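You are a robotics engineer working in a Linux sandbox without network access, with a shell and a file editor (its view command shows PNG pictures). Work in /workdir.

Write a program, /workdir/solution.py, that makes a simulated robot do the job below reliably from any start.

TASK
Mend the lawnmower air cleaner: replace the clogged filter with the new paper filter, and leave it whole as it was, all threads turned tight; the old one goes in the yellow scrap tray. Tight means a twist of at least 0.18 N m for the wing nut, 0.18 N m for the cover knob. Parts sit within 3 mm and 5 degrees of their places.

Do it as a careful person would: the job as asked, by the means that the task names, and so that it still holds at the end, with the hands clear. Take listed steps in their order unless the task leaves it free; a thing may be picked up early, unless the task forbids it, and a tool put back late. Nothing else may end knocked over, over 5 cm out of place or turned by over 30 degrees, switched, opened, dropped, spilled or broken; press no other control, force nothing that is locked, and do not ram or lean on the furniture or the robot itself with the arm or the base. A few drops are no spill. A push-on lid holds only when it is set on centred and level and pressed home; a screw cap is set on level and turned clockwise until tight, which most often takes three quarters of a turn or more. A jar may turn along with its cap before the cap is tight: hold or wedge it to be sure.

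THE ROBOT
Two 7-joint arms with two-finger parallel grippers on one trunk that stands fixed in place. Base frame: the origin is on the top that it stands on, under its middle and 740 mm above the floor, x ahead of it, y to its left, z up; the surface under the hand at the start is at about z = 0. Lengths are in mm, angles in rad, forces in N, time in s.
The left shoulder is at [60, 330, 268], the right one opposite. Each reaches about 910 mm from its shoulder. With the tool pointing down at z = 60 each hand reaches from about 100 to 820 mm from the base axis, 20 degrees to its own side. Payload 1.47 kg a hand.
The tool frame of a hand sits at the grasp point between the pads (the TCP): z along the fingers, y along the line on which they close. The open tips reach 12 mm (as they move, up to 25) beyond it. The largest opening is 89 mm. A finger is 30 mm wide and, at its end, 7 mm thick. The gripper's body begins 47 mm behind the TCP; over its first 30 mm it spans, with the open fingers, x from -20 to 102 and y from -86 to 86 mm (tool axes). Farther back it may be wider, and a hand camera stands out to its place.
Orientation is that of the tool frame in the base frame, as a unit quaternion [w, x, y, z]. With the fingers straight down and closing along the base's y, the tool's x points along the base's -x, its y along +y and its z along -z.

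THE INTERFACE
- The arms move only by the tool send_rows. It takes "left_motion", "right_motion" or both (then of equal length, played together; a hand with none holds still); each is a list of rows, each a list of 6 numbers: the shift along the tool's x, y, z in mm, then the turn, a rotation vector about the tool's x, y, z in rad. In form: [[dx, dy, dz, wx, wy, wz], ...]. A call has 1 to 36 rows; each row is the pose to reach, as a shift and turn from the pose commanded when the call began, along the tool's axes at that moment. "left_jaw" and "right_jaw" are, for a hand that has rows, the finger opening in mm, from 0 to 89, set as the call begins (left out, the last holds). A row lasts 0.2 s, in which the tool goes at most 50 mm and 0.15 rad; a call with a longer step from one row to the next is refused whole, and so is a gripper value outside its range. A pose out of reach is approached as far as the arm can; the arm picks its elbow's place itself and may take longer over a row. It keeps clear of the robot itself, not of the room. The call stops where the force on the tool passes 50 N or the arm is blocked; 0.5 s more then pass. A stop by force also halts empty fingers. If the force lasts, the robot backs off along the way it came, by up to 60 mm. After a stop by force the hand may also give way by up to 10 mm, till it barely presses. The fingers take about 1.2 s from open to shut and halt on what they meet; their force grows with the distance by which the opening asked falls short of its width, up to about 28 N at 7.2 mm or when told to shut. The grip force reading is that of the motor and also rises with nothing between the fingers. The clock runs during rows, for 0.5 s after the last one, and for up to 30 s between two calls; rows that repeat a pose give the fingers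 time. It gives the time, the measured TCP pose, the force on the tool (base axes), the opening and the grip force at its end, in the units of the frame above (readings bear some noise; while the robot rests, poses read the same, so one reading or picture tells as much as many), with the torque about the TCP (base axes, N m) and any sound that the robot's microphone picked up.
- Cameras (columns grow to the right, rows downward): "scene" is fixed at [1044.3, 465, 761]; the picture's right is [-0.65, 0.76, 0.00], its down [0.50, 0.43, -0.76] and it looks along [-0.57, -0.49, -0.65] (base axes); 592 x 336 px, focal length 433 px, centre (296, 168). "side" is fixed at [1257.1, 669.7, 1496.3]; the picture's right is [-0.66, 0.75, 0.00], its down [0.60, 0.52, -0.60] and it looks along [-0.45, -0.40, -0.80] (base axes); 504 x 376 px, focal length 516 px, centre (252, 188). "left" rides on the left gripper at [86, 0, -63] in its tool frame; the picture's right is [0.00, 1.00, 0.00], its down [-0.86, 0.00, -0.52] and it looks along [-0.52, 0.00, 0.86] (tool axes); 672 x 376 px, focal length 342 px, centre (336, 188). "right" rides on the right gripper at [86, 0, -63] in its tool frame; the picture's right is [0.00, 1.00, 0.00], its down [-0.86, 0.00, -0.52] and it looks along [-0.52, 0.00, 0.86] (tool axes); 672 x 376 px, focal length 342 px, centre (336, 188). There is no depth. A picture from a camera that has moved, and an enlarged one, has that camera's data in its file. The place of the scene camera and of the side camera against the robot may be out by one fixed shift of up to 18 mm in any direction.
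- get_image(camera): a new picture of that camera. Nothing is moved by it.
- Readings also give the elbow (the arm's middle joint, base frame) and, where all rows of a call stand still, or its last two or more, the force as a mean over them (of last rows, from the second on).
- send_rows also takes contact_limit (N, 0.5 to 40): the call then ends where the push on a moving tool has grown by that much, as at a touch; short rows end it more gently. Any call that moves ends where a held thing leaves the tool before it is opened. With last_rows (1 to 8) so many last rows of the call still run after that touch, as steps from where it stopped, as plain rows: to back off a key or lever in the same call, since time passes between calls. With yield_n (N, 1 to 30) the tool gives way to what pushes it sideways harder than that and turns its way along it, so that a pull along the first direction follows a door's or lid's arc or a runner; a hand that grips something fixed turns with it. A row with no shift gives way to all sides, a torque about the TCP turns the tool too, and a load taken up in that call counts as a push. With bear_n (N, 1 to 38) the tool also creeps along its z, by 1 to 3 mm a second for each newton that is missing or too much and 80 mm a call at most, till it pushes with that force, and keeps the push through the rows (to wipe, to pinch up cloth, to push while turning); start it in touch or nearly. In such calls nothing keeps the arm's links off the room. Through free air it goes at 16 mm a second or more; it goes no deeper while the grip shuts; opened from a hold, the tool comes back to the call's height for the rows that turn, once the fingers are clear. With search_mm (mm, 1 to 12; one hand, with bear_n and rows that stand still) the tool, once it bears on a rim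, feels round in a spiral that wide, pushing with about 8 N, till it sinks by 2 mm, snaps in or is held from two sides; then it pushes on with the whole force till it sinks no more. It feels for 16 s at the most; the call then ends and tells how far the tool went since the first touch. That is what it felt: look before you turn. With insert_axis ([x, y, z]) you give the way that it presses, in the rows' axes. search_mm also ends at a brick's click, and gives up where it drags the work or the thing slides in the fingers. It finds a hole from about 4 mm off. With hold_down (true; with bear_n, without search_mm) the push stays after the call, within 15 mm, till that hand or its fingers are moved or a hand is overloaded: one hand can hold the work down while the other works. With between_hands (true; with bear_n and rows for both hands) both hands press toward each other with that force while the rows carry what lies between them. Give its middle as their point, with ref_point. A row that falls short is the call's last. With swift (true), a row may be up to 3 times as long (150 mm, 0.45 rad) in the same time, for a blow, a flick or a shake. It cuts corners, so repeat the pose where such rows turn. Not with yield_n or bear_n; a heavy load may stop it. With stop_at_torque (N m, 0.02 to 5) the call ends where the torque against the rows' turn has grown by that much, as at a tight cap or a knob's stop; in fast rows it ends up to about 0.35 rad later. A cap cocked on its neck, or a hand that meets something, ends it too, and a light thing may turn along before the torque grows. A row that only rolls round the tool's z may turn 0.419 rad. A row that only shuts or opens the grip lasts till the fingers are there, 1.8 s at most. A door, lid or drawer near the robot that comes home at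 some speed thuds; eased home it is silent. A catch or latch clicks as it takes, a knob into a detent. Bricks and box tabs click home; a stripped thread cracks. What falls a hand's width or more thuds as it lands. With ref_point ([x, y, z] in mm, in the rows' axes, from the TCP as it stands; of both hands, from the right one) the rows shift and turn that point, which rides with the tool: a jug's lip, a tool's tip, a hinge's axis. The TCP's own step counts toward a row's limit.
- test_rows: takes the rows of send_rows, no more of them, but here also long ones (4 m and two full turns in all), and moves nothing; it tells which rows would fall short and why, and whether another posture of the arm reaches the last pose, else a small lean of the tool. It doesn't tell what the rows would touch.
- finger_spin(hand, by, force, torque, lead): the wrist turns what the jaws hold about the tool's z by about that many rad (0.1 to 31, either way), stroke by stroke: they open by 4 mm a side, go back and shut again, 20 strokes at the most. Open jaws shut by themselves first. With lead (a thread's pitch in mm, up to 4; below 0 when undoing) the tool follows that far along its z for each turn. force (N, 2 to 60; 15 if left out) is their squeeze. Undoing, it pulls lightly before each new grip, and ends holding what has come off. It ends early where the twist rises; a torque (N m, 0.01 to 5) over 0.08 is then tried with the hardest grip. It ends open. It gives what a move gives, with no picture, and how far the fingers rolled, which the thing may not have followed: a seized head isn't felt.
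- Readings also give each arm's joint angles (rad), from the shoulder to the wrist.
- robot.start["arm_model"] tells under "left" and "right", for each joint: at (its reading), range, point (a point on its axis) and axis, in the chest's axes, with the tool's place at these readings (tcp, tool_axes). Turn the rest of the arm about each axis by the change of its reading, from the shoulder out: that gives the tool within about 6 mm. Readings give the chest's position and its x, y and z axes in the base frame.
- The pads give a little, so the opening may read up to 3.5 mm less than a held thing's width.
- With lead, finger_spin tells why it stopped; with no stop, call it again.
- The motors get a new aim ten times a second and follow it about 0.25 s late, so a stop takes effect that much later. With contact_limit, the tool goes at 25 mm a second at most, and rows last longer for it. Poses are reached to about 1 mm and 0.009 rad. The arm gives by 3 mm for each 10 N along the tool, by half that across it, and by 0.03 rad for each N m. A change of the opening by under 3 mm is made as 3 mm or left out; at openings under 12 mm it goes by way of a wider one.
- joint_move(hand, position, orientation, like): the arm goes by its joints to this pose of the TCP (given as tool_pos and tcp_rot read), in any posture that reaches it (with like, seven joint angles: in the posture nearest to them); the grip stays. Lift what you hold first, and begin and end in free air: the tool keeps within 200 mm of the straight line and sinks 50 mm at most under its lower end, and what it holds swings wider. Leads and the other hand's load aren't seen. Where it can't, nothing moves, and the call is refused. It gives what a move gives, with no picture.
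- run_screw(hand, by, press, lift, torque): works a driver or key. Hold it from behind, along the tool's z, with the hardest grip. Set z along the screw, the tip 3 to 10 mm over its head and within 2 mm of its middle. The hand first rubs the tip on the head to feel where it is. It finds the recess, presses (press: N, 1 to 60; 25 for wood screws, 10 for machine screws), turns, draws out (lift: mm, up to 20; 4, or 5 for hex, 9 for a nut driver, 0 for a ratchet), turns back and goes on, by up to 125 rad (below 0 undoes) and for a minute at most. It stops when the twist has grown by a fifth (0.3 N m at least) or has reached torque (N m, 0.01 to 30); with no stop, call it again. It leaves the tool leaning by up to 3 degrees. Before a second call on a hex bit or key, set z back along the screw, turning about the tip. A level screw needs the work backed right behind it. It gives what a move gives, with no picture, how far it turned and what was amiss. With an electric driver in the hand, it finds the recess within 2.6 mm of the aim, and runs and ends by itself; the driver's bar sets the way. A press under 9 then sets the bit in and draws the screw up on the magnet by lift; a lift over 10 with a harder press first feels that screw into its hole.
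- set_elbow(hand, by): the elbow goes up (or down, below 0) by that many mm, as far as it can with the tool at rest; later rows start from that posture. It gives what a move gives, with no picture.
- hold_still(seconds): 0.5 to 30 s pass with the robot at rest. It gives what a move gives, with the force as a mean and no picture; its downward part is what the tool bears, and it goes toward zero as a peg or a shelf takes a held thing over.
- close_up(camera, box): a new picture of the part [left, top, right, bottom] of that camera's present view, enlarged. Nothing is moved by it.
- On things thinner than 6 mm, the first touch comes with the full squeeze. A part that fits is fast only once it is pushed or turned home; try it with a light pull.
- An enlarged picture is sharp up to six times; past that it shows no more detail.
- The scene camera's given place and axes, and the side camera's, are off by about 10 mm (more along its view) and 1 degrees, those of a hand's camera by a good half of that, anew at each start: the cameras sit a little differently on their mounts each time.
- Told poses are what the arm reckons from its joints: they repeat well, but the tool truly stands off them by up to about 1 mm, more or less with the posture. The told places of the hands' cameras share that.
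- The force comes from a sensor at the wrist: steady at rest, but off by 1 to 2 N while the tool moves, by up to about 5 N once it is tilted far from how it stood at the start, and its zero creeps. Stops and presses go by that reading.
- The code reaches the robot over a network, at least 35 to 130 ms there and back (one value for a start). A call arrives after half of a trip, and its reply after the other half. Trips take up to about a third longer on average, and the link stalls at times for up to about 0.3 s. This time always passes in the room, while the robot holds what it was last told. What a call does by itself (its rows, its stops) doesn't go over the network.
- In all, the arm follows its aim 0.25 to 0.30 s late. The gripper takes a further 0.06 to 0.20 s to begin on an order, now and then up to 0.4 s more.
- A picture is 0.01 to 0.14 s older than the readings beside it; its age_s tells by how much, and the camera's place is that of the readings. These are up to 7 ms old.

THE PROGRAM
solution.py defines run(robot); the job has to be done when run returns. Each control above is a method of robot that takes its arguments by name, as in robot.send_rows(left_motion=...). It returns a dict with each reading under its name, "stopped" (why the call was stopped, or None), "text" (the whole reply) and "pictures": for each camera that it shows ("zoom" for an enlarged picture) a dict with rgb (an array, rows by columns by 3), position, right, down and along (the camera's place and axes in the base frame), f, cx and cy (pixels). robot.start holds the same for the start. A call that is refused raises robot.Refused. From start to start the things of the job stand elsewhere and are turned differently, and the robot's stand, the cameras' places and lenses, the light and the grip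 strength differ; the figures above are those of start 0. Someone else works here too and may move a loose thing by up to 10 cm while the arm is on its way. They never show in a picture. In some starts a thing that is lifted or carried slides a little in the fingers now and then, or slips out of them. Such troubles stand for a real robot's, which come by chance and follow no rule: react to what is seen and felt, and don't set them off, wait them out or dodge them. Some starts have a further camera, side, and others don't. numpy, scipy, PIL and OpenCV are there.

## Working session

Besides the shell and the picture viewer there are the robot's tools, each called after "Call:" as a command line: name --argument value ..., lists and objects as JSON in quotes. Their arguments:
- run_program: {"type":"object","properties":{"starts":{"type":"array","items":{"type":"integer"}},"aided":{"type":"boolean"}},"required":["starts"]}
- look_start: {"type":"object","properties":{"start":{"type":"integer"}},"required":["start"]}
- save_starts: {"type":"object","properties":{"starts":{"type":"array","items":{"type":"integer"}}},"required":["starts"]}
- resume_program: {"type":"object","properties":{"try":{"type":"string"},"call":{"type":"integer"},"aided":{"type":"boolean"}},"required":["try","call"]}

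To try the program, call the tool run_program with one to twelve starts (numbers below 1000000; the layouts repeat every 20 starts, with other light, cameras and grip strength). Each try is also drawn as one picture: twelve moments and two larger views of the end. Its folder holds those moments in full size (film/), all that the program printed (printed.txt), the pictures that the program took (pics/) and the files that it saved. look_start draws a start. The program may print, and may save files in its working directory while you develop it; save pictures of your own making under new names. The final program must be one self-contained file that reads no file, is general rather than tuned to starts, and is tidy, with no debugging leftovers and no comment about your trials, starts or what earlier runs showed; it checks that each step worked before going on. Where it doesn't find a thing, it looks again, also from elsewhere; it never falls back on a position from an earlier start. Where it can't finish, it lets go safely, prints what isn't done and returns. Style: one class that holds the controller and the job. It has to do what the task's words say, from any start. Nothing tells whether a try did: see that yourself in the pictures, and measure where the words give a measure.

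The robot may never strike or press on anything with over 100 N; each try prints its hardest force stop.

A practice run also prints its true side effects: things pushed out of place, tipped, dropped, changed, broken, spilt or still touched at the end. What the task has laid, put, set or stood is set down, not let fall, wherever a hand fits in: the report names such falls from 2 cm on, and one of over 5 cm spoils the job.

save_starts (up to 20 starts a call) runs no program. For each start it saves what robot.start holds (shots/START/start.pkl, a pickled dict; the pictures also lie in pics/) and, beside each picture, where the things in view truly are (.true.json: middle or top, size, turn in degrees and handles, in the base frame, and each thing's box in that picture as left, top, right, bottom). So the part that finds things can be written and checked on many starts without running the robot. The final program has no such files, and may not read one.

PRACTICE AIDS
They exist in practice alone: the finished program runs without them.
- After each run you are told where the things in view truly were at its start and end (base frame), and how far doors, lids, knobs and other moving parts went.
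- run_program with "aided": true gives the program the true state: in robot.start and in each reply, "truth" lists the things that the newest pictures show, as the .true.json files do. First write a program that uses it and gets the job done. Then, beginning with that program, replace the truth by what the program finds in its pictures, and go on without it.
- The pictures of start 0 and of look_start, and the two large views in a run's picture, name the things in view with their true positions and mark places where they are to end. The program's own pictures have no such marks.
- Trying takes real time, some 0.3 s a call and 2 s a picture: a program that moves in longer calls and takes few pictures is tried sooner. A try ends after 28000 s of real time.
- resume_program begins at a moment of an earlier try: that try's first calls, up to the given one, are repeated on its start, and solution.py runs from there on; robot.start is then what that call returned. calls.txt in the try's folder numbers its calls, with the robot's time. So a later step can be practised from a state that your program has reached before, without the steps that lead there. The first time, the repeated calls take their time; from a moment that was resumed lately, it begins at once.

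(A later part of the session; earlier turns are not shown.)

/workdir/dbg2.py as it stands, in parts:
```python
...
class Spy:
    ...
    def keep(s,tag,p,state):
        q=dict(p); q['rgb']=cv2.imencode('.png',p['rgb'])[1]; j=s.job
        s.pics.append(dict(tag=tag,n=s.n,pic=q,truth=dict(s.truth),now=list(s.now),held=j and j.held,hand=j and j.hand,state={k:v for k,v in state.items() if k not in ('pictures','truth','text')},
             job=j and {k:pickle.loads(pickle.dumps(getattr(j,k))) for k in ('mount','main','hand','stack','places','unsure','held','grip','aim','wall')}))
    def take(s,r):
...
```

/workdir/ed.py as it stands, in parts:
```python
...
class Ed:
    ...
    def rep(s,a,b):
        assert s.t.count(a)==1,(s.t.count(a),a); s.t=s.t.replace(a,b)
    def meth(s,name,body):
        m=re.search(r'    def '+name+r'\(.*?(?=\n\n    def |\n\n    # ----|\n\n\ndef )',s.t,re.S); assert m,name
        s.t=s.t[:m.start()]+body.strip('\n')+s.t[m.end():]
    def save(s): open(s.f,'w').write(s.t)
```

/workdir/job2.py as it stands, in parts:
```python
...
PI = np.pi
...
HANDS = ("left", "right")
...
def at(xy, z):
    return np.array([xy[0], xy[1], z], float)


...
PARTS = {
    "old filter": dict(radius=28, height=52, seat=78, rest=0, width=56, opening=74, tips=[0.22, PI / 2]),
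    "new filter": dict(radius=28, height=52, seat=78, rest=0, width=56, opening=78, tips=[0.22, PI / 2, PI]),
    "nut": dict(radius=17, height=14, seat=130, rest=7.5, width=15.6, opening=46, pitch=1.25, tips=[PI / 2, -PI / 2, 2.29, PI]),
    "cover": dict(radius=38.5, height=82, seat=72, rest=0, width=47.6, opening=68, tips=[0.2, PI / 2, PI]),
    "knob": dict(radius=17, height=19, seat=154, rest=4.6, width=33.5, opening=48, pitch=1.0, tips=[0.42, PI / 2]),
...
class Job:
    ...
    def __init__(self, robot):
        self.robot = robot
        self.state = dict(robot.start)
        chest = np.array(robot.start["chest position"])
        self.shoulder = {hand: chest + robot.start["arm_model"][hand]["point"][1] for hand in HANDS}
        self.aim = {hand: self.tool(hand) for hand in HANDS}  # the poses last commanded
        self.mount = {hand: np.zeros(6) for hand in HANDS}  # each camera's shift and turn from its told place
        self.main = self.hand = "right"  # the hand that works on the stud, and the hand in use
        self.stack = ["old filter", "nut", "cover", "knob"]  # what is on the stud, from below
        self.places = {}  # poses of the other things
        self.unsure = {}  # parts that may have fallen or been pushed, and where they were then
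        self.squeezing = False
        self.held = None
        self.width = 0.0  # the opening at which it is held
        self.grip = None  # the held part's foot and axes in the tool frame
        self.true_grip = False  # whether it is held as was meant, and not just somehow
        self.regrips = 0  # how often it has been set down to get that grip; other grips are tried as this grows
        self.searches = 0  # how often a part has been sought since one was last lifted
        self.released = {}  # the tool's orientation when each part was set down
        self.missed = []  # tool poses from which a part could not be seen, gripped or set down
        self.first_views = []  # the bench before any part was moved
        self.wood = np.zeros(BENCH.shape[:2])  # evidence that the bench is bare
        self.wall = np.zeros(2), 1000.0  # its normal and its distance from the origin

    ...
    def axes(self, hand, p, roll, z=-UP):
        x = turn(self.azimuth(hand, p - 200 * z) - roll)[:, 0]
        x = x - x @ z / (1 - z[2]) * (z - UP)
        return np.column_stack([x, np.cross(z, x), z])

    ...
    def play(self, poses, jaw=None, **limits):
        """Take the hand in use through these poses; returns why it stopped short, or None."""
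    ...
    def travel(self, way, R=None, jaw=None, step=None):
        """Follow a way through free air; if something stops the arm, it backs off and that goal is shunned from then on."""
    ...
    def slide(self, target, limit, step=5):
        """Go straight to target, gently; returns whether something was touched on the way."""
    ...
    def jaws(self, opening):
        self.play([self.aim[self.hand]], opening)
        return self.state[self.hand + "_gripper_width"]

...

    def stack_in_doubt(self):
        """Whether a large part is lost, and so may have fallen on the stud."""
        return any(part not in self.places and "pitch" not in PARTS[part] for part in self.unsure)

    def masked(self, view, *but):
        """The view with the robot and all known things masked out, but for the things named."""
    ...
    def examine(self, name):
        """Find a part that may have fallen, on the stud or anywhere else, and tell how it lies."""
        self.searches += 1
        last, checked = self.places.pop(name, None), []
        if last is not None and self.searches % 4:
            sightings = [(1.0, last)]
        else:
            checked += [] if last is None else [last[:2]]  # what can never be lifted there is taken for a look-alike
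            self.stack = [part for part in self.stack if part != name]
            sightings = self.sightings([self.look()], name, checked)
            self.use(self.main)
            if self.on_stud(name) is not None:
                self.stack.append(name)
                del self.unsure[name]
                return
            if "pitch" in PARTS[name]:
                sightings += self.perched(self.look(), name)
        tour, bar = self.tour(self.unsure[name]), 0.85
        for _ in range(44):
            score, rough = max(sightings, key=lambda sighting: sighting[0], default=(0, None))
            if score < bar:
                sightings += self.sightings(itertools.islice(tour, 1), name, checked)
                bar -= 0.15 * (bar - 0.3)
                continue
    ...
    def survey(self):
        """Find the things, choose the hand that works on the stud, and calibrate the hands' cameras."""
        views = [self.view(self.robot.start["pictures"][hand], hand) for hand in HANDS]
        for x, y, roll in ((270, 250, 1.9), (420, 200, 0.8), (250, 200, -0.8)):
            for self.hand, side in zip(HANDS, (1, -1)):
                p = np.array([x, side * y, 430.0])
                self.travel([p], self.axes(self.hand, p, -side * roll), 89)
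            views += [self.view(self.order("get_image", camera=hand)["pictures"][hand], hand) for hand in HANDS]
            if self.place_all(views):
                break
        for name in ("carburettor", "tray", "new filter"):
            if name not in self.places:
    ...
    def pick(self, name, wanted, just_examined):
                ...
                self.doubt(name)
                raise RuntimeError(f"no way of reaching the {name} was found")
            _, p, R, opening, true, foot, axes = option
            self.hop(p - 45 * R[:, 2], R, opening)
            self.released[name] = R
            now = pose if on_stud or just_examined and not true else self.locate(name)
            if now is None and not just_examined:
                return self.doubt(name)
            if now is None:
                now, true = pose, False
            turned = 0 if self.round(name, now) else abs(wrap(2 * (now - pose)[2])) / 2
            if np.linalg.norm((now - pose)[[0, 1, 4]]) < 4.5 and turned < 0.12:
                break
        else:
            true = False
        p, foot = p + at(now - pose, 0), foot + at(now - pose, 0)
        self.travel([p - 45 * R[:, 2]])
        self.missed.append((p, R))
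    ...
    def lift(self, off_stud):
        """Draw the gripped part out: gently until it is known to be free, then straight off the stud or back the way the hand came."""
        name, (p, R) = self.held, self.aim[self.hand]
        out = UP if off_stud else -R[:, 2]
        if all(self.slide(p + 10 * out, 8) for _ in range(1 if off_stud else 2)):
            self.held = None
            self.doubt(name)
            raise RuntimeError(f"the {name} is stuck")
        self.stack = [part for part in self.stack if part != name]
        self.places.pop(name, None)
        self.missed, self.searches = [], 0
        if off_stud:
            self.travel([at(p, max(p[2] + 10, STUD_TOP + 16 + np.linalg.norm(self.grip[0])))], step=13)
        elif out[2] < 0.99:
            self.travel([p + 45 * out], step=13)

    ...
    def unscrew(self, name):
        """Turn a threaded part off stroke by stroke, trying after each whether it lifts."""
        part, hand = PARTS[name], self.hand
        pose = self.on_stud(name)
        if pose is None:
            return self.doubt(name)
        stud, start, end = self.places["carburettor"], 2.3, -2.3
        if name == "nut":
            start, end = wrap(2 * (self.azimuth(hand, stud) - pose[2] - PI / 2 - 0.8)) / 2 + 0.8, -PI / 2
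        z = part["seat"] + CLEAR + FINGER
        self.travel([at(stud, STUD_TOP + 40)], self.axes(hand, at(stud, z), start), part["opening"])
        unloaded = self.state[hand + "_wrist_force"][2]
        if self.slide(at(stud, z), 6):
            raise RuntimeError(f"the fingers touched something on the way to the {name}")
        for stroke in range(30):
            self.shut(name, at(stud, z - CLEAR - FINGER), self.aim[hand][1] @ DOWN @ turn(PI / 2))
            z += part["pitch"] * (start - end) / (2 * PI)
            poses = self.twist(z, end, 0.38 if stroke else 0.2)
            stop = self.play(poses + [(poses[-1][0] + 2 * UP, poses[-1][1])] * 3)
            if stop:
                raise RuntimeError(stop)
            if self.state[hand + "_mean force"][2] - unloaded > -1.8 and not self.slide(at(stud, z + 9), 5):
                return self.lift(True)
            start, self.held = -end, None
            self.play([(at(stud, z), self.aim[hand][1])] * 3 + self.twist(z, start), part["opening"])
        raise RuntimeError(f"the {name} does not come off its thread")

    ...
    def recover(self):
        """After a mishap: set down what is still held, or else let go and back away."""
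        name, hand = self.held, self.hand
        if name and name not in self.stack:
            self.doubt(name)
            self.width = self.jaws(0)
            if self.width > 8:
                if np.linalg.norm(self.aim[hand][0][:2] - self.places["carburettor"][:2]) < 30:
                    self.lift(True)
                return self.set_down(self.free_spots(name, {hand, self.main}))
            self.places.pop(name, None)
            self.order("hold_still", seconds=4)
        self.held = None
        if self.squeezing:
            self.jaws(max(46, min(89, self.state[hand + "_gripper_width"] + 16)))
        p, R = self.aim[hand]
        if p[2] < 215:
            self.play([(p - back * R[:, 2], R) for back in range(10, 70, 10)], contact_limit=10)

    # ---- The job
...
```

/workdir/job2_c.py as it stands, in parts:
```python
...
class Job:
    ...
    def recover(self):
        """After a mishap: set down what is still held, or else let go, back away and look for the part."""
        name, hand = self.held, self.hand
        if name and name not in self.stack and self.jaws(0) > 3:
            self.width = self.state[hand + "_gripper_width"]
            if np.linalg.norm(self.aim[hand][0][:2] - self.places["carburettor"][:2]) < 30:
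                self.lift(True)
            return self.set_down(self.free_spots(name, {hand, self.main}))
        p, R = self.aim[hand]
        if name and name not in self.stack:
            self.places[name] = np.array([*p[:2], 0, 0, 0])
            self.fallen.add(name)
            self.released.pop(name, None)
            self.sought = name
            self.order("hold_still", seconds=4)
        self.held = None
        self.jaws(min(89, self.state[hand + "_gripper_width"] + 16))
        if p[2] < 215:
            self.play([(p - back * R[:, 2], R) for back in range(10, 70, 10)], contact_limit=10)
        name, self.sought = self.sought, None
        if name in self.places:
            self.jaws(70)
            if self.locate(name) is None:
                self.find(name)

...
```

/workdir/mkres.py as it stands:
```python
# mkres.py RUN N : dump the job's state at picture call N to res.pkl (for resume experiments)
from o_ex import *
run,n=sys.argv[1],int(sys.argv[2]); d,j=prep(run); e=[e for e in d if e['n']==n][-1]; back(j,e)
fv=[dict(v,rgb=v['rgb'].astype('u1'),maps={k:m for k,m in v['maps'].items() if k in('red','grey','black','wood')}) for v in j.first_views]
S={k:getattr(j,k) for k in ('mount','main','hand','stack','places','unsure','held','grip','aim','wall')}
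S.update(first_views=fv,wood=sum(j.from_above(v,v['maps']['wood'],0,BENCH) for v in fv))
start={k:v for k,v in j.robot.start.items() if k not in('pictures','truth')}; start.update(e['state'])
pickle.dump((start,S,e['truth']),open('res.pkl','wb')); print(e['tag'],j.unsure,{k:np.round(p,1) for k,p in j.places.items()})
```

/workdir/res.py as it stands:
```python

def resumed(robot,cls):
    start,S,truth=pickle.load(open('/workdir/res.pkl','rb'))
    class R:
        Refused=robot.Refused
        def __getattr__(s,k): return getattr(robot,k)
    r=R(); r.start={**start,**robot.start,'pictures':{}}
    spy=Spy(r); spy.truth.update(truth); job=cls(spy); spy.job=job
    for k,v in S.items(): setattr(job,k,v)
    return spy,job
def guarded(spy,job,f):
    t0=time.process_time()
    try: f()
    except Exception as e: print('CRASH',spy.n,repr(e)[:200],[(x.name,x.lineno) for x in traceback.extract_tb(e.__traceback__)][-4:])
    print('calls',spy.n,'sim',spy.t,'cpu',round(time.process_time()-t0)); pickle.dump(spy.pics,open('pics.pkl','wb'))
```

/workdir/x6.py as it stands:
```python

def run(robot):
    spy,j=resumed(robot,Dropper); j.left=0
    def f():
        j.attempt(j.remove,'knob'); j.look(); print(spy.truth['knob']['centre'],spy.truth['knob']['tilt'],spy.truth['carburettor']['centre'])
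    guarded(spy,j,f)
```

```bash
cd /workdir && cat > p30.py <<'EOF'
from ed import *
e=Ed()
e.rep('''        for x, y, roll in ((270, 250, 1.9)''','''        for self.hand in HANDS:  # turning on the spot first draws the elbow in, away from any wall beside it
            p = self.aim[self.hand][0]
            self.travel([p], self.axes(self.hand, p, 0.0), 89)
        for x, y, roll in ((270, 250, 1.9)''')
e.rep('''        self.squeezing = False
''','''        self.astray = None  # a part that has been found on the stud after a mishap
        self.squeezing = False
''')
e.meth('stack_in_doubt','''
    def stack_in_doubt(self):
        """Whether a large part has fallen on the stud, or is lost and may have."""
        return any(part and part not in self.places and "pitch" not in PARTS[part] for part in (*self.unsure, self.astray))
''')
e.rep('''                self.stack.append(name)
                del self.unsure[name]
''','''                self.stack.append(name)
                self.astray = name
                del self.unsure[name]
''')
e.rep('''            self.stack = [part for part in self.stack if part != name]
            sightings =''','''            self.stack, self.astray = [part for part in self.stack if part != name], None
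            sightings =''')
e.rep('''        self.missed, self.searches = [], 0
''','''        self.missed, self.searches, self.astray = [], 0, None
''')
e.rep('''            if now is None:
                now, true = pose, False''','''            if now is None or name == self.astray:
                now, true = pose, False''')
e.rep('''            z += part["pitch"] * (start - end) / (2 * PI)
            poses =''','''            if name == self.astray and not stroke and not self.slide(at(stud, z + 9), 5):
                return self.lift(True)
            z += part["pitch"] * (start - end) / (2 * PI)
            poses =''')
e.rep('''        if self.squeezing:
            self.jaws(max(46, min(89, self.state[hand + "_gripper_width"] + 16)))
        p, R = self.aim[hand]
        if p[2] < 215:
            self.play([(p - back * R[:, 2], R) for back in range(10, 70, 10)], contact_limit=10)
''','''        width = self.state[hand + "_gripper_width"]
        if self.squeezing and width > 8:
            self.jaws(max(46, min(89, width + 16)))
        p, R = self.aim[hand]
        if p[2] < 215:
            self.play([(p - back * R[:, 2], R) for back in range(10, 70, 10)], contact_limit=10)
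        if self.squeezing:
            self.jaws(46)
''')
e.save()
EOF
python p30.py && sed -i "s/'stack','places','unsure','held','grip','aim','wall')}))/'stack','places','unsure','held','grip','aim','wall','astray')}))/" dbg2.py && python mkres.py 055_start200 101 && sed "s/'knob'/'cover'/g" x6.py > x6c.py && cat job2.py dbg2.py har2.py res.py x6c.py > solution.py
```

```text
fetch/examine/examine/look {'cover': array([490.07490387, -83.65691579, 283.82009982])} {'leaflet': array([ 597.7, -310.2,   -3.1,    0. ,    0. ]), 'carburettor': array([592.2, -49.7,   3.1,   0. ,   0. ]), 'tray': array([ 821.7, -107.8,   -0. ,    0. ,    0. ]), 'new filter': array([389.4,  71.3,   0. ,   0. ,   0. ]), 'knob': array([399.8, -51. ,  -2.1,   0. ,   0. ])}
```

Call:
resume_program --try "055_start200" --call 101 --aided true

```text
start 200: the program ran to its end; ended at 274 s after 32 calls; force stops 0; side effects: none; picture: runs/057_start200/film.png
truly, at the start (base frame, mm): mower carburettor middle [591.0, -50.0, 84.0], turned 177.0 degrees; paper filter middle [389.0, 72.0, 26.0], turned -1.0 degrees; air filter cover middle [591.0, -50.0, 113.0], turned 177.0 degrees; cover knob middle [591.0, -50.0, 163.0], turned 177.0 degrees; yellow scrap tray top [820.0, -108.0, 4.0], turned 180.0 degrees
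truly, at the end (base frame, mm): mower carburettor middle [591.0, -50.0, 84.0], turned 177.0 degrees; paper filter middle [389.0, 72.0, 26.0], turned -1.0 degrees; air filter cover middle [320.0, -141.0, 41.0], turned -140.0 degrees; wing nut middle [591.0, -50.0, 137.0], turned 177.0 degrees; cover knob middle [399.0, -51.0, 10.0], turned 16.0 degrees; clogged filter middle [591.0, -50.0, 104.0], turned 177.0 degrees; yellow scrap tray top [820.0, -108.0, 4.0], turned 180.0 degrees; leaflet middle [600.0, -311.0, 133.0], turned -178.0 degrees
 [stud 129 t11][320.0, -141.0, 41.0] 0 [591.0, -50.0, 84.0]
calls 32 sim 273.4 cpu 4
```

```bash
cd /workdir && cp job2.py job2_p30.py && cat job2.py dbg2.py > solution.py && wc -l job2.py dbg2.py && sed -n 1,420p job2.py
```

```text
 1392 job2.py
   74 dbg2.py
 1466 total
"""Replace the filter of a lawnmower air cleaner.

Lengths are in mm and angles in rad. A thing's pose is (x, y, heading, tip, floor): where its middle
is, how it is turned, how far its axis is tipped from upright, and the height that it rests on.
A hand's roll is its turn about the tool's axis, counted from "camera pointing away from the shoulder".
"""
import contextlib
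import itertools

import cv2
import numpy as np
from scipy.optimize import minimize
from scipy.spatial.transform import Rotation

PI = np.pi
UP = np.array([0.0, 0.0, 1.0])
DOWN = np.diag([1.0, -1.0, -1.0])
HANDS = ("left", "right")
OTHER = {"left": "right", "right": "left"}


def wrap(angle):
    return (angle + PI) % (2 * PI) - PI


def turn(heading, tip=0.0):
    """Rotation by tip about y, then by heading about z."""
    c, s, ct, st = np.cos(heading), np.sin(heading), np.cos(tip), np.sin(tip)
    return np.array([[c * ct, -s, c * st], [s * ct, c, s * st], [-st, 0, ct]])


def at(xy, z):
    return np.array([xy[0], xy[1], z], float)


def lathe(*rings):
    """Points on a solid of revolution, from (radius, height) pairs."""
    a = np.linspace(0, 2 * PI, 32, endpoint=False)
    return np.concatenate([np.column_stack([r * np.cos(a), r * np.sin(a), 0 * a + z]) for r, z in rings])


def block(xs, ys, zs):
    return np.array([(x, y, z) for x in xs for y in ys for z in zs], float)


# seat: height of its foot on the carburettor; rest: how high over the seat it stops when merely put on the stud;
# width: where it is gripped for fitting; pitch: of its thread; tips: how far its axis can be from upright once it has fallen.
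PARTS = {
    "old filter": dict(radius=28, height=52, seat=78, rest=0, width=56, opening=74, tips=[0.22, PI / 2]),
    "new filter": dict(radius=28, height=52, seat=78, rest=0, width=56, opening=78, tips=[0.22, PI / 2, PI]),
    "nut": dict(radius=17, height=14, seat=130, rest=7.5, width=15.6, opening=46, pitch=1.25, tips=[PI / 2, -PI / 2, 2.29, PI]),
    "cover": dict(radius=38.5, height=82, seat=72, rest=0, width=47.6, opening=68, tips=[0.2, PI / 2, PI]),
    "knob": dict(radius=17, height=19, seat=154, rest=4.6, width=33.5, opening=48, pitch=1.0, tips=[0.42, PI / 2]),
}
# Ways to grip a part, the one for fitting it first: the jaws' directions, how high on it they pinch, and its width there.
RING, ENDS = lathe((1, 0)), np.array([UP, -UP])
GRIPS = {
    "old filter": [(RING, 45, 56), (ENDS, 26, 52)],
    "new filter": [(RING, 41, 56), (ENDS, 26, 52)],
    "nut": [(RING[::16], 7, 15.6), (RING[8::16], 8, 34), (ENDS, 7, 14), (RING[2::4], 7, 32)],
    "cover": [(RING, 76, 47.6), (RING[::2], 20, 76.5), (RING[::2], 45, 76.5)],
    "knob": [(RING, 9.5, 33.5), (ENDS, 9.5, 19)],
}
BASE, STUD_TOP = 78, 168  # heights of the stud's foot and top
PERCH = 60  # what rests higher than this is up on the carburettor
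FINGER = 24  # from the TCP to the fingertips
CLEAR = 2.3  # how far the fingertips stay above what a low part stands on
TOPPLE = 0.95  # a low part that is let go more tipped than this does not fall upright
TIGHT = 0.32  # N m, well over the least that is asked
PLAIN_POSTURE = np.array([0.5, -0.43, 0.0, 1.98, 0.0, 1.59, 0.0])  # joint angles: elbow up, fingers down

# What things look like: a colour, and convex pieces with how much of that colour each shows.
FILTER = [(1, lathe((28, 0), (28, 5))), (0, lathe((27, 5), (27, 46.2))), (1, lathe((28, 46.2), (28, 52))),
          (1, lathe((28, 52))), (0, lathe((4.4, 52.1))), (0, lathe((12, -0.1)))]
SHAPES = {
    "old filter": ("red", FILTER),
    "new filter": ("red", FILTER),
    "nut": ("grey", [(0.6, lathe((8.1, 0), (8.1, 6.7))), (1, lathe((8.1, 6.7))), (0.3, lathe((4.2, 6.8))),
                     *[(value, block((-1.7, 1.7), (7 * s, 16.4 * s), zs))
                       for s in (-1, 1) for value, zs in ((0.6, (3, 12)), (1, (11.5, 12.6)))]]),
    "cover": ("red", [(1, lathe((38.1, 0), (38.1, 59), (35.3, 62.8))), (1, lathe((35.3, 62.8))),
                      (1, lathe((24.1, 62.8), (24.1, 80), (23.1, 82))), (1, lathe((23.1, 82))),
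                      (0, lathe((3.4, 82.1))), (0, lathe((35.5, -0.1)))]),
    "knob": ("black", [(1, lathe((16.6, 0), (16.6, 16.7))), (1, lathe((16.6, 16.7), (3, 19)))]),
    "carburettor": ("green", [(1, block((-95, 95), (-69.5, 69.5), (0, 9.6))), (0, lathe((41, 70), (41, 76)))]),
    "stud": ("grey", [(0.6, lathe((r, low), (r, high)))
                      for r, low, high in ((4, 0, 48), (4, 52, 60), (2.5, 60, 76), (2.5, 76, 90))]),
    "tray": ("yellow", [(1, np.vstack([block((-70, 70), (-50, 50), [0]), block((-75, 75), (-55, 55), [35])]))]),
    "leaflet": ("white", [(1, np.vstack([block(np.linspace(-210, 210, 9), [141 * s - 96], [265 * s])
                                         for s in np.linspace(0, 1, 7)]))]),
}
CORNERS = {name: np.vstack([points for _, points in pieces]) for name, (_, pieces) in SHAPES.items()}
CORNERS["nut"] = np.vstack([CORNERS["nut"], block((-2, 2), (-17, 17), [14])])
SIZES = {name: np.ptp(points, axis=0).max() for name, points in CORNERS.items()}
# The rest of the carburettor: bracket, barrel, bowl, filter base and stud; and the label on its plate.
PLATE = 12
BODY = [block((58, 76), (-29, 29), (PLATE, 72)), block((-15, 60), (-14, 14), (32, 68)), lathe((16, 14), (16, 40)) + (35, 0, 0),
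        lathe((43, 68), (43, 78)), lathe((6, 78), (6, STUD_TOP))]
LABEL = block((-52, 52), (-68, -45), [PLATE])
TRAY_WALLS = [block(xs, ys, (10, 37)) for s in (-1, 1) for xs, ys in (((-76, 76), (50 * s, 57 * s)), ((70 * s, 77 * s), (-56, 56)))]
EASEL = np.vstack([CORNERS["leaflet"], block(np.linspace(-216, 216, 9), (-96, 0, 100), [0])])
MAST = [lathe((50, 0), (50, 90)), block((-115, 76), (-35, 35), (85, 110)), lathe(*[(22, z) for z in range(100, 700, 60)])]
BENCH = np.stack(np.meshgrid(np.arange(-150, 1000, 10.0), np.arange(-800, 800, 10.0), indexing="ij"), axis=-1)


class Job:
    """The controller and the job. A step that goes wrong raises RuntimeError and is tried again."""

    def __init__(self, robot):
        self.robot = robot
        self.state = dict(robot.start)
        chest = np.array(robot.start["chest position"])
        self.shoulder = {hand: chest + robot.start["arm_model"][hand]["point"][1] for hand in HANDS}
        self.aim = {hand: self.tool(hand) for hand in HANDS}  # the poses last commanded
        self.mount = {hand: np.zeros(6) for hand in HANDS}  # each camera's shift and turn from its told place
        self.main = self.hand = "right"  # the hand that works on the stud, and the hand in use
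        self.stack = ["old filter", "nut", "cover", "knob"]  # what is on the stud, from below
        self.places = {}  # poses of the other things
        self.unsure = {}  # parts that may have fallen or been pushed, and where they were then
        self.astray = None  # a part that has been found on the stud after a mishap
        self.squeezing = False
        self.held = None
        self.width = 0.0  # the opening at which it is held
        self.grip = None  # the held part's foot and axes in the tool frame
        self.true_grip = False  # whether it is held as was meant, and not just somehow
        self.regrips = 0  # how often it has been set down to get that grip; other grips are tried as this grows
        self.searches = 0  # how often a part has been sought since one was last lifted
        self.released = {}  # the tool's orientation when each part was set down
        self.missed = []  # tool poses from which a part could not be seen, gripped or set down
        self.first_views = []  # the bench before any part was moved
        self.wood = np.zeros(BENCH.shape[:2])  # evidence that the bench is bare
        self.wall = np.zeros(2), 1000.0  # its normal and its distance from the origin

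    # ---- Arm geometry

    def tool(self, hand):
        w, x, y, z = self.state[hand + "_tcp_rot"]
        return np.array(self.state[hand + "_tool_pos"], float), Rotation.from_quat([x, y, z, w]).as_matrix()

    def tool_at(self, angles):
        """The pose of the hand in use at these joint angles."""
        model = {key: np.array(value) for key, value in self.robot.start["arm_model"][self.hand].items()}
        p, R = model["tcp"], model["tool_axes"].T
        for point, swing in zip(model["point"][::-1], (model["axis"] * (angles - model["at"])[:, None])[::-1]):
            swing = Rotation.from_rotvec(swing).as_matrix()
            p, R = point + swing @ (p - point), swing @ R
        return p + self.state["chest position"], R

    def azimuth(self, hand, p):
        return np.arctan2(p[..., 1] - self.shoulder[hand][1], p[..., 0] - self.shoulder[hand][0])

    def radius(self, hand, p):
        return np.linalg.norm(p[..., :2] - self.shoulder[hand][:2], axis=-1)

    def axes(self, hand, p, roll, z=-UP):
        x = turn(self.azimuth(hand, p - 200 * z) - roll)[:, 0]
        x = x - x @ z / (1 - z[2]) * (z - UP)
        return np.column_stack([x, np.cross(z, x), z])

    def roll(self, hand, p, R):
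        x, z = R[..., 0], R[..., 2]
        level = x + x[..., 2:] / (1 - z[..., 2:]) * z
        return wrap(self.azimuth(hand, p - 200 * z) - np.arctan2(level[..., 1], level[..., 0]))

    def stretch(self, hand, p, z=-UP):
        """Distance from shoulder to wrist, which can be 649 at the most."""
        out = p - 247 * z - self.shoulder[hand]
        along = (out * z).sum(axis=-1)
        return np.hypot(np.sqrt(np.maximum((out ** 2).sum(axis=-1) - along ** 2, 0)) - 76, along)

    def tilt_for(self, hand, p):
        """The least outward tilt with which the hand reaches p, or None."""
        for tilt in (0, 0.15, 0.3, 0.45, 0.6):
            if self.radius(hand, p) > 200 and self.stretch(hand, p, turn(self.azimuth(hand, p), -tilt) @ -UP) < 630:
                return tilt
        return None

    # ---- Free space

    def wall_gap(self, p):
        return self.wall[1] - p[..., :2] @ self.wall[0]

    def columns(self, but=None):
        """Obstacles as upright columns (x, y, radius, bottom, top)."""
        columns = [(0, 0, 48, 0, 90), (30, 0, 42, 85, 105), (-70, 0, 42, 0, 125), (0, 0, 20, 0, 900)]
        for hand in HANDS:
            columns += [(*self.shoulder[hand][:2], *size) for size in ((64, 0, 14), (56, 0, 900), (95, 170, 380))]
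        for name, pose in self.places.items():
            if name == "leaflet":
                local = [(u, v, 14, 0, min(265, (v + 100) * 1.9))
                         for u in np.linspace(-200, 200, 17) for v in (-86, -66, -46, -20, 10, 45, 85)]
            elif name == "tray":
                local = [(u, v, 4, 0, 35) for u in np.linspace(-72, 72, 11) for v in np.linspace(-52, 52, 8)
                         if abs(u) > 70 or abs(v) > 50] + [(u, 0, 50, 0, 4) for u in (-22, 22)]
            elif name == "carburettor":
                local = [(u, v, 25, 0, PLATE - 2) for u in (-72, -24, 24, 72) for v in (-47, 0, 47)]
                local += [(68, v, 10, 0, 72) for v in (-21, -7, 7, 21)] + [(52, 0, 18, 28, 68), (35, 0, 16, 0, 64), (35, -25, 10, 42, 52)]
                local += [(0, 0, 17, 30, 76), (0, -22, 9, 38, 54), (0, 0, 42, 68, 76), (0, 0, 8, 76, STUD_TOP)]
                local += [(0, 0, PARTS[n]["radius"], 72, PARTS[n]["seat"] + PARTS[n]["height"]) for n in self.stack if n != but]
            else:
                points = np.vstack(self.solids(name, pose))
                local = [(0, 0, np.linalg.norm(points[:, :2] - pose[:2], axis=1).max(), 0, points[:, 2].max())] * (name != but)
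            columns += [(*(pose[:2] + turn(pose[2])[:2, :2] @ (u, v)), *size) for u, v, *size in local]
        return np.array(columns, float)

    def balls(self, opening, carried=False):
        """The hand, and what it carries, as balls (x, y, z, radius) in the tool frame."""
        gap, tip = opening / 2, 25 - 13 * (opening / 89) ** 3
        balls = [(0, 0, -125, 45), (0, 0, -185, 48), (0, 0, -247, 60), (86, 0, -66, 20), (55, 0, -85, 18), (-50, 0, -100, 27)]
        for s in (-1, 1):
            balls += [(x, s * (gap + 3), tip - 6, 6) for x in (-9, 0, 9)] + [(x, s * (gap + 6), -3, 9) for x in (-7, 7)]
            balls += [(0, s * (gap + 11), -24, 16), (0, s * (gap + 21), -55, 20), (0, s * 25, -80, 32)]
        if carried:
            (foot, axes), r, h = self.grip, PARTS[self.held]["radius"], PARTS[self.held]["height"]
            points = np.vstack([lathe((0.6 * r, z))[::4] for z in (0.3 * r, h - 0.3 * r)] + [[0, 0, 0.3 * r]])
            balls += [(*point, 0.45 * r) for point in foot + points @ axes.T]
        return np.array(balls, float)

    def gaps(self, P, R, balls, columns):
        """For each tool pose and ball: its centre, and its distance from the nearest column."""
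        centres = P[:, None] + np.einsum("nij,bj->nbi", R, balls[:, :3])
        x, y, z = centres.astype(np.float32).transpose(2, 0, 1)[..., None]
        cx, cy, r, bottom, top = columns.astype(np.float32).T
        across, above = np.hypot(x - cx, y - cy) - r, np.maximum(z - top, bottom - z)
        gap = np.hypot(np.maximum(across, 0), np.maximum(above, 0)) + np.minimum(np.maximum(across, above), 0)
        return centres, gap.min(axis=2) - balls[:, 3]

    def strain(self, hand, P, R, opening, but=None):
        """A cost for each tool pose: near 0 if it is roomy and easy to reach, over 20 if it won't do."""
        balls = self.balls(opening)
        centres, gap = self.gaps(P, R, balls, self.columns(but))
        gap = np.minimum(gap, np.minimum(self.wall_gap(centres) + 10, 800 - abs(centres[..., 1])) - balls[:, 3])
        gap = np.where(balls[:, 2] < -40, np.minimum(gap, centres[..., 2] - balls[:, 3]) - 5, gap)
        cost = (2 * np.exp(-np.maximum(gap, -40) / 4) + 0.1 * np.exp(-np.maximum(gap, 0) / 30)).sum(axis=1)
        z, roll = R[..., 2], self.roll(hand, P, R)
        lean = np.arccos(np.clip(-z[:, 2], -1, 1))
        cost += lean + 100 * np.maximum(0, abs(roll) - 2.3 + 0.5 * np.minimum(lean, 0.6))
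        cost += np.maximum(0, np.maximum(self.stretch(hand, P, z), self.stretch(hand, P - 50 * z, z)) - 632)
        cost += 0.5 * np.maximum(0, 200 - self.radius(hand, P - 247 * z))
        outward = (self.radius(hand, P) - self.radius(hand, P - 100 * z)) / 100
        cost += 4 * np.maximum(0, outward - 0.35) * (self.radius(hand, P) < 680)  # the wrist may flip over
        cost += 0.3 * np.maximum(0, 230 - self.radius(OTHER[hand], P - 247 * z))
        cost += 0.3 * np.maximum(0, 160 - self.radius(OTHER[hand], P + 86 * R[..., 0] - 63 * z))
        cost += 0.5 * np.maximum(0, 130 - self.wall_gap(P - 322 * z))  # the wrist, once the hand has backed off
        if hand == self.hand:  # else the hand in use will make way
            other, wrist = self.aim[OTHER[hand]][0], P - 247 * z
            arm = [P, P - 120 * z] + [wrist + share * (self.shoulder[hand] + 400 * UP - wrist) for share in (0, 0.2, 0.4)]
            cost += 0.3 * np.maximum(0, 190 - np.min([np.hypot(np.linalg.norm((q - other)[:, :2], axis=1),
                                                               2 * np.maximum(0, other[2] - 30 - q[:, 2])) for q in arm], axis=0))
        for p, S in self.missed:
            cost += 6 * (np.linalg.norm(P - p, axis=1) < 50) * (np.einsum("nij,ij->n", R, S) > 2.9)
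        return cost + 0.03 * abs(roll - self.roll(hand, *self.aim[hand]))

    def free_spots(self, name, hands):
        """A few (cost, place) pairs on the bare bench where these hands can set the part down."""
        grid, columns = BENCH.reshape(-1, 2), self.columns(name)
        room = np.linalg.norm(grid[:, None] - columns[:, :2], axis=2) - columns[:, 2] - 35 * (columns[:, 4] > 70)
        bare = 10 * cv2.distanceTransform((self.wood > 0.2).astype(np.uint8), cv2.DIST_L2, 5).ravel()
        room = np.minimum.reduce([room.min(axis=1), bare + 10, self.wall_gap(grid) - 120]) - PARTS[name]["radius"]
        cost = np.linalg.norm(grid - self.places["carburettor"][:2], axis=1) + 6 * np.maximum(0, 60 - room) + 30 * np.maximum(0, 25 - room)
        cost += 8 * np.maximum(0, 170 - grid[:, 0]) + 3 * np.maximum(0, abs(grid[:, 1]) - 330)
        for hand in hands:
            r = self.radius(hand, grid)
            cost += 5 * np.maximum(0, np.maximum(280 - r, r - 590))
            cost += 5 * np.maximum(0, 260 - self.radius(OTHER[hand], grid))
        spots = []
        for _ in range(6):
            best = np.argmin(cost)
            spots.append((cost[best] / 150, at(grid[best], 0)))
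            cost[np.linalg.norm(grid - grid[best], axis=1) < 70] = np.inf
        return [(cost - spots[0][0], spot) for cost, spot in spots]

    # ---- Moving

    def order(self, control, **arguments):
        reply = getattr(self.robot, control)(**arguments)
        self.state.update(reply)
        return reply

    def rows(self, poses):
        (p0, R0), rows = self.aim[self.hand], [np.zeros(6)]
        for p, R in poses:
            swing = Rotation.from_matrix(R0.T @ R).as_rotvec()
            if np.linalg.norm(swing - rows[-1][3:]) > PI:  # past half a turn: go on the same way round
                swing *= 1 - 2 * PI / np.linalg.norm(swing)
            rows.append(np.append(R0.T @ (p - p0), swing))
        return {self.hand + "_motion": np.round(rows[1:], 5).tolist()}

    def play(self, poses, jaw=None, **limits):
        """Take the hand in use through these poses; returns why it stopped short, or None."""
        steps = []
        for (p, R), (q, S) in zip([self.aim[self.hand]] + poses, poses):
            swing, shift = Rotation.from_matrix(R.T @ S).as_rotvec(), np.linalg.norm(q - p)
            only_rolls = shift < 0.95 and np.linalg.norm(swing[:2]) < 0.03
            n = int(max(shift / 49, np.linalg.norm(swing) / (0.41 if only_rolls else 0.148))) + 1
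            steps += [(p + (q - p) * i / n, R @ Rotation.from_rotvec(swing * i / n).as_matrix()) for i in range(1, n + 1)]
        if jaw is not None:
            limits[self.hand + "_jaw"], self.squeezing = float(jaw), jaw == 0
        for i in range(0, len(steps), 36):
            reply = self.order("send_rows", **self.rows(steps[i:i + 36]), **limits)
            p, R = steps[i:i + 36][-1]
            self.aim[self.hand] = at(p, self.tool(self.hand)[0][2]) if "bear_n" in limits else p, R
            if reply["stopped"] or "out of reach" in reply["text"]:
                self.aim[self.hand] = self.tool(self.hand)
                if "left the tool" in reply["text"]:
                    raise RuntimeError(f"the {self.held} slipped out of the fingers")
                return reply["stopped"] or "a pose was out of reach"
        return None

    def route(self, way, R, step):
        """Poses through the points of a way, turning to R on its longest level leg and keeping within reach."""
        hand = self.hand
        start, R0 = self.aim[hand]
        ends = np.array([[self.roll(hand, start, R0), *R0[:, 2]], [self.roll(hand, way[-1], R), *R[:, 2]]])
        farthest = max(638, self.stretch(hand, start, R0[:, 2]) + 1, self.stretch(hand, way[-1], R[:, 2]) + 1)
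        spans = [np.linalg.norm((b - a)[:2]) for a, b in zip([start] + way, way)]
        turning = int(np.argmax(spans)) if max(spans) > 5 else (len(way) - 1) // 2
        t, poses = np.linspace(0, 1, 100), []
        for leg, end in enumerate(way):
            line = start + np.outer(t, end - start)
            attitude = ends[0] + np.outer(np.clip(t + leg - turning, 0, 1), ends[1] - ends[0])
            roll, z = attitude[:, 0], attitude[:, 1:] / np.linalg.norm(attitude[:, 1:], axis=1)[:, None]
            for centre, keep in ((np.zeros(2), 190), (self.shoulder[OTHER[hand]][:2], 290), (self.shoulder[hand][:2], 300)):
                out = line[:, :2] - centre
                r = np.linalg.norm(out, axis=1)
                line[:, :2] += out * np.maximum(0, np.minimum(r[0] + t * (r[-1] - r[0]), keep) / r - 1)[:, None]
            for _ in range(3):
                line[:, :2] -= out / r[:, None] * np.maximum(0, self.stretch(hand, line, z) - farthest)[:, None]
            swing = np.hypot(np.diff(np.unwrap(self.azimuth(hand, line - 200 * z)) - roll), np.linalg.norm(np.diff(z, axis=0), axis=1))
            limit = 0.38 if np.linalg.norm(end - start) < 2 and z[:, 2].max() < -0.9998 else 0.135
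            rows = np.append(0, np.cumsum(np.maximum(np.linalg.norm(np.diff(line, axis=0), axis=1) / step, swing / limit) + 1e-9))
            n = int(np.ceil(rows[-1]))
            for done in np.append(np.arange(0.5, n), n) / n if n > 1 else [1]:
                v = np.array([np.interp(done * rows[-1], rows, c) for c in np.column_stack([line, roll, z]).T])
                poses.append((v[:3], self.axes(hand, v[:3], v[3], v[4:] / np.linalg.norm(v[4:]))))
            start = end
        return poses

    def travel(self, way, R=None, jaw=None, step=None):
        """Follow a way through free air; if something stops the arm, it backs off and that goal is shunned from then on."""
        hand, start = self.hand, self.aim[self.hand]
        poses = self.route(way, start[1] if R is None else R, step or (25 if self.held else 45))
        at_a_time = 8 if self.wall_gap(self.shoulder[hand]) < 450 else len(poses)
        for i in range(0, len(poses), at_a_time):
            self.mind_elbow()
            stop = self.play(poses[i:i + at_a_time], jaw)
            if stop:
                self.missed.append(poses[-1])
                if "out of reach" in stop:
                    self.go_home()
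                else:
                    p, R = self.aim[hand]
                    done = np.argmin([np.linalg.norm(q - p) + 100 * np.linalg.norm(S - R) for q, S in poses])
                    self.play(([start] + poses[:done])[:-6:-1])
                raise RuntimeError(stop)
        (p, R), (q, S) = self.aim[hand], self.tool(hand)
        self.aim[hand] = p + 0.4 * (q - p), Rotation.from_rotvec(0.4 * Rotation.from_matrix(S @ R.T).as_rotvec()).as_matrix() @ R

    def mind_elbow(self):
        """Swing the elbow away from the wall when it has drifted near it."""
        hand, shoulder = self.hand, self.shoulder[self.hand]
        p, R = self.aim[hand]
        side = turn(self.azimuth(hand, p))[:, 1]
        side = side * np.sign(self.wall_gap(shoulder + side) - self.wall_gap(shoulder))
        wrist = p - 247 * R[:, 2] - shoulder
        for _ in range(3):
            elbow = np.array(self.state[hand + "_elbow"])
            away, bend = (elbow - shoulder) @ side, np.linalg.norm(np.cross(elbow - shoulder, wrist)) / np.linalg.norm(wrist)
            if self.wall_gap(elbow) > (220 if away < 0 else 280) or away > min(120, 0.7 * bend):
                return
            self.order("set_elbow", hand=hand, by=-30 if away > 0 else 60)

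    def way_to(self, p, R, opening):
        """Up, across and down to p, as low as clears everything."""
        start = self.aim[self.hand][0]
        columns = self.columns(self.held)
        balls = self.balls(max(opening, self.state[self.hand + "_gripper_width"]), bool(self.held))
        for z in np.arange(max(start[2], p[2]), 900, 12):
            way = [at(start, z)] * int(z > start[2] + 1) + [at(p, z)] + [p] * int(z > p[2] + 1)
            level = [pose for pose in self.route(way, R, 25) if pose[0][2] > z - 0.5]
            centres, gap = self.gaps(*map(np.array, zip(*level)), balls, columns[columns[:, 4] < 300])
            if np.minimum(gap, centres[..., 2] - balls[:, 3]).min() > 14:
                return way
        return [p]

    def hop(self, p, R, jaw=None):
        self.mind_wrist()
        if self.aim[self.hand][1][2, 2] > -0.88 and not self.reaches(p, R, 0):
            self.go_home()
        self.travel(self.way_to(p, R, jaw or 0), R, jaw)

    def mind_wrist(self):
        twist, bend = self.state[self.hand + "_joint angles"][4:6]
        if abs(twist) > 1.9 or bend < 0:
            self.go_home()

    def go_home(self):
        """Rise, and take the arm by its joints to a plain posture, by way of others if it finds no direct way."""
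        hand, (p, R) = self.hand, self.aim[self.hand]
        self.play(self.route([at(p, max(p[2], 330))], R, 30))
        for shares in np.random.default_rng(0).uniform(0, 1, (30, 7)) ** 2:
            if self.take_posture(PLAIN_POSTURE):
                return
            between = shares * PLAIN_POSTURE + (1 - shares) * self.state[hand + "_joint angles"]
            p = self.tool_at(between)[0]
            if p[2] > 320 and self.wall_gap(p) > 200:
                self.take_posture(between)
        raise RuntimeError("the arm found no way back to a plain posture")

    def take_posture(self, angles):
        p, R = self.tool_at(angles)
        x, y, z, w = Rotation.from_matrix(R).as_quat()
        try:
            self.order("joint_move", hand=self.hand, position=p.tolist(), orientation=[w, x, y, z], like=angles.tolist())
        except self.robot.Refused:
            return False
        self.aim[self.hand] = self.tool(self.hand)
        return True

    def reaches(self, p, R, back):
```

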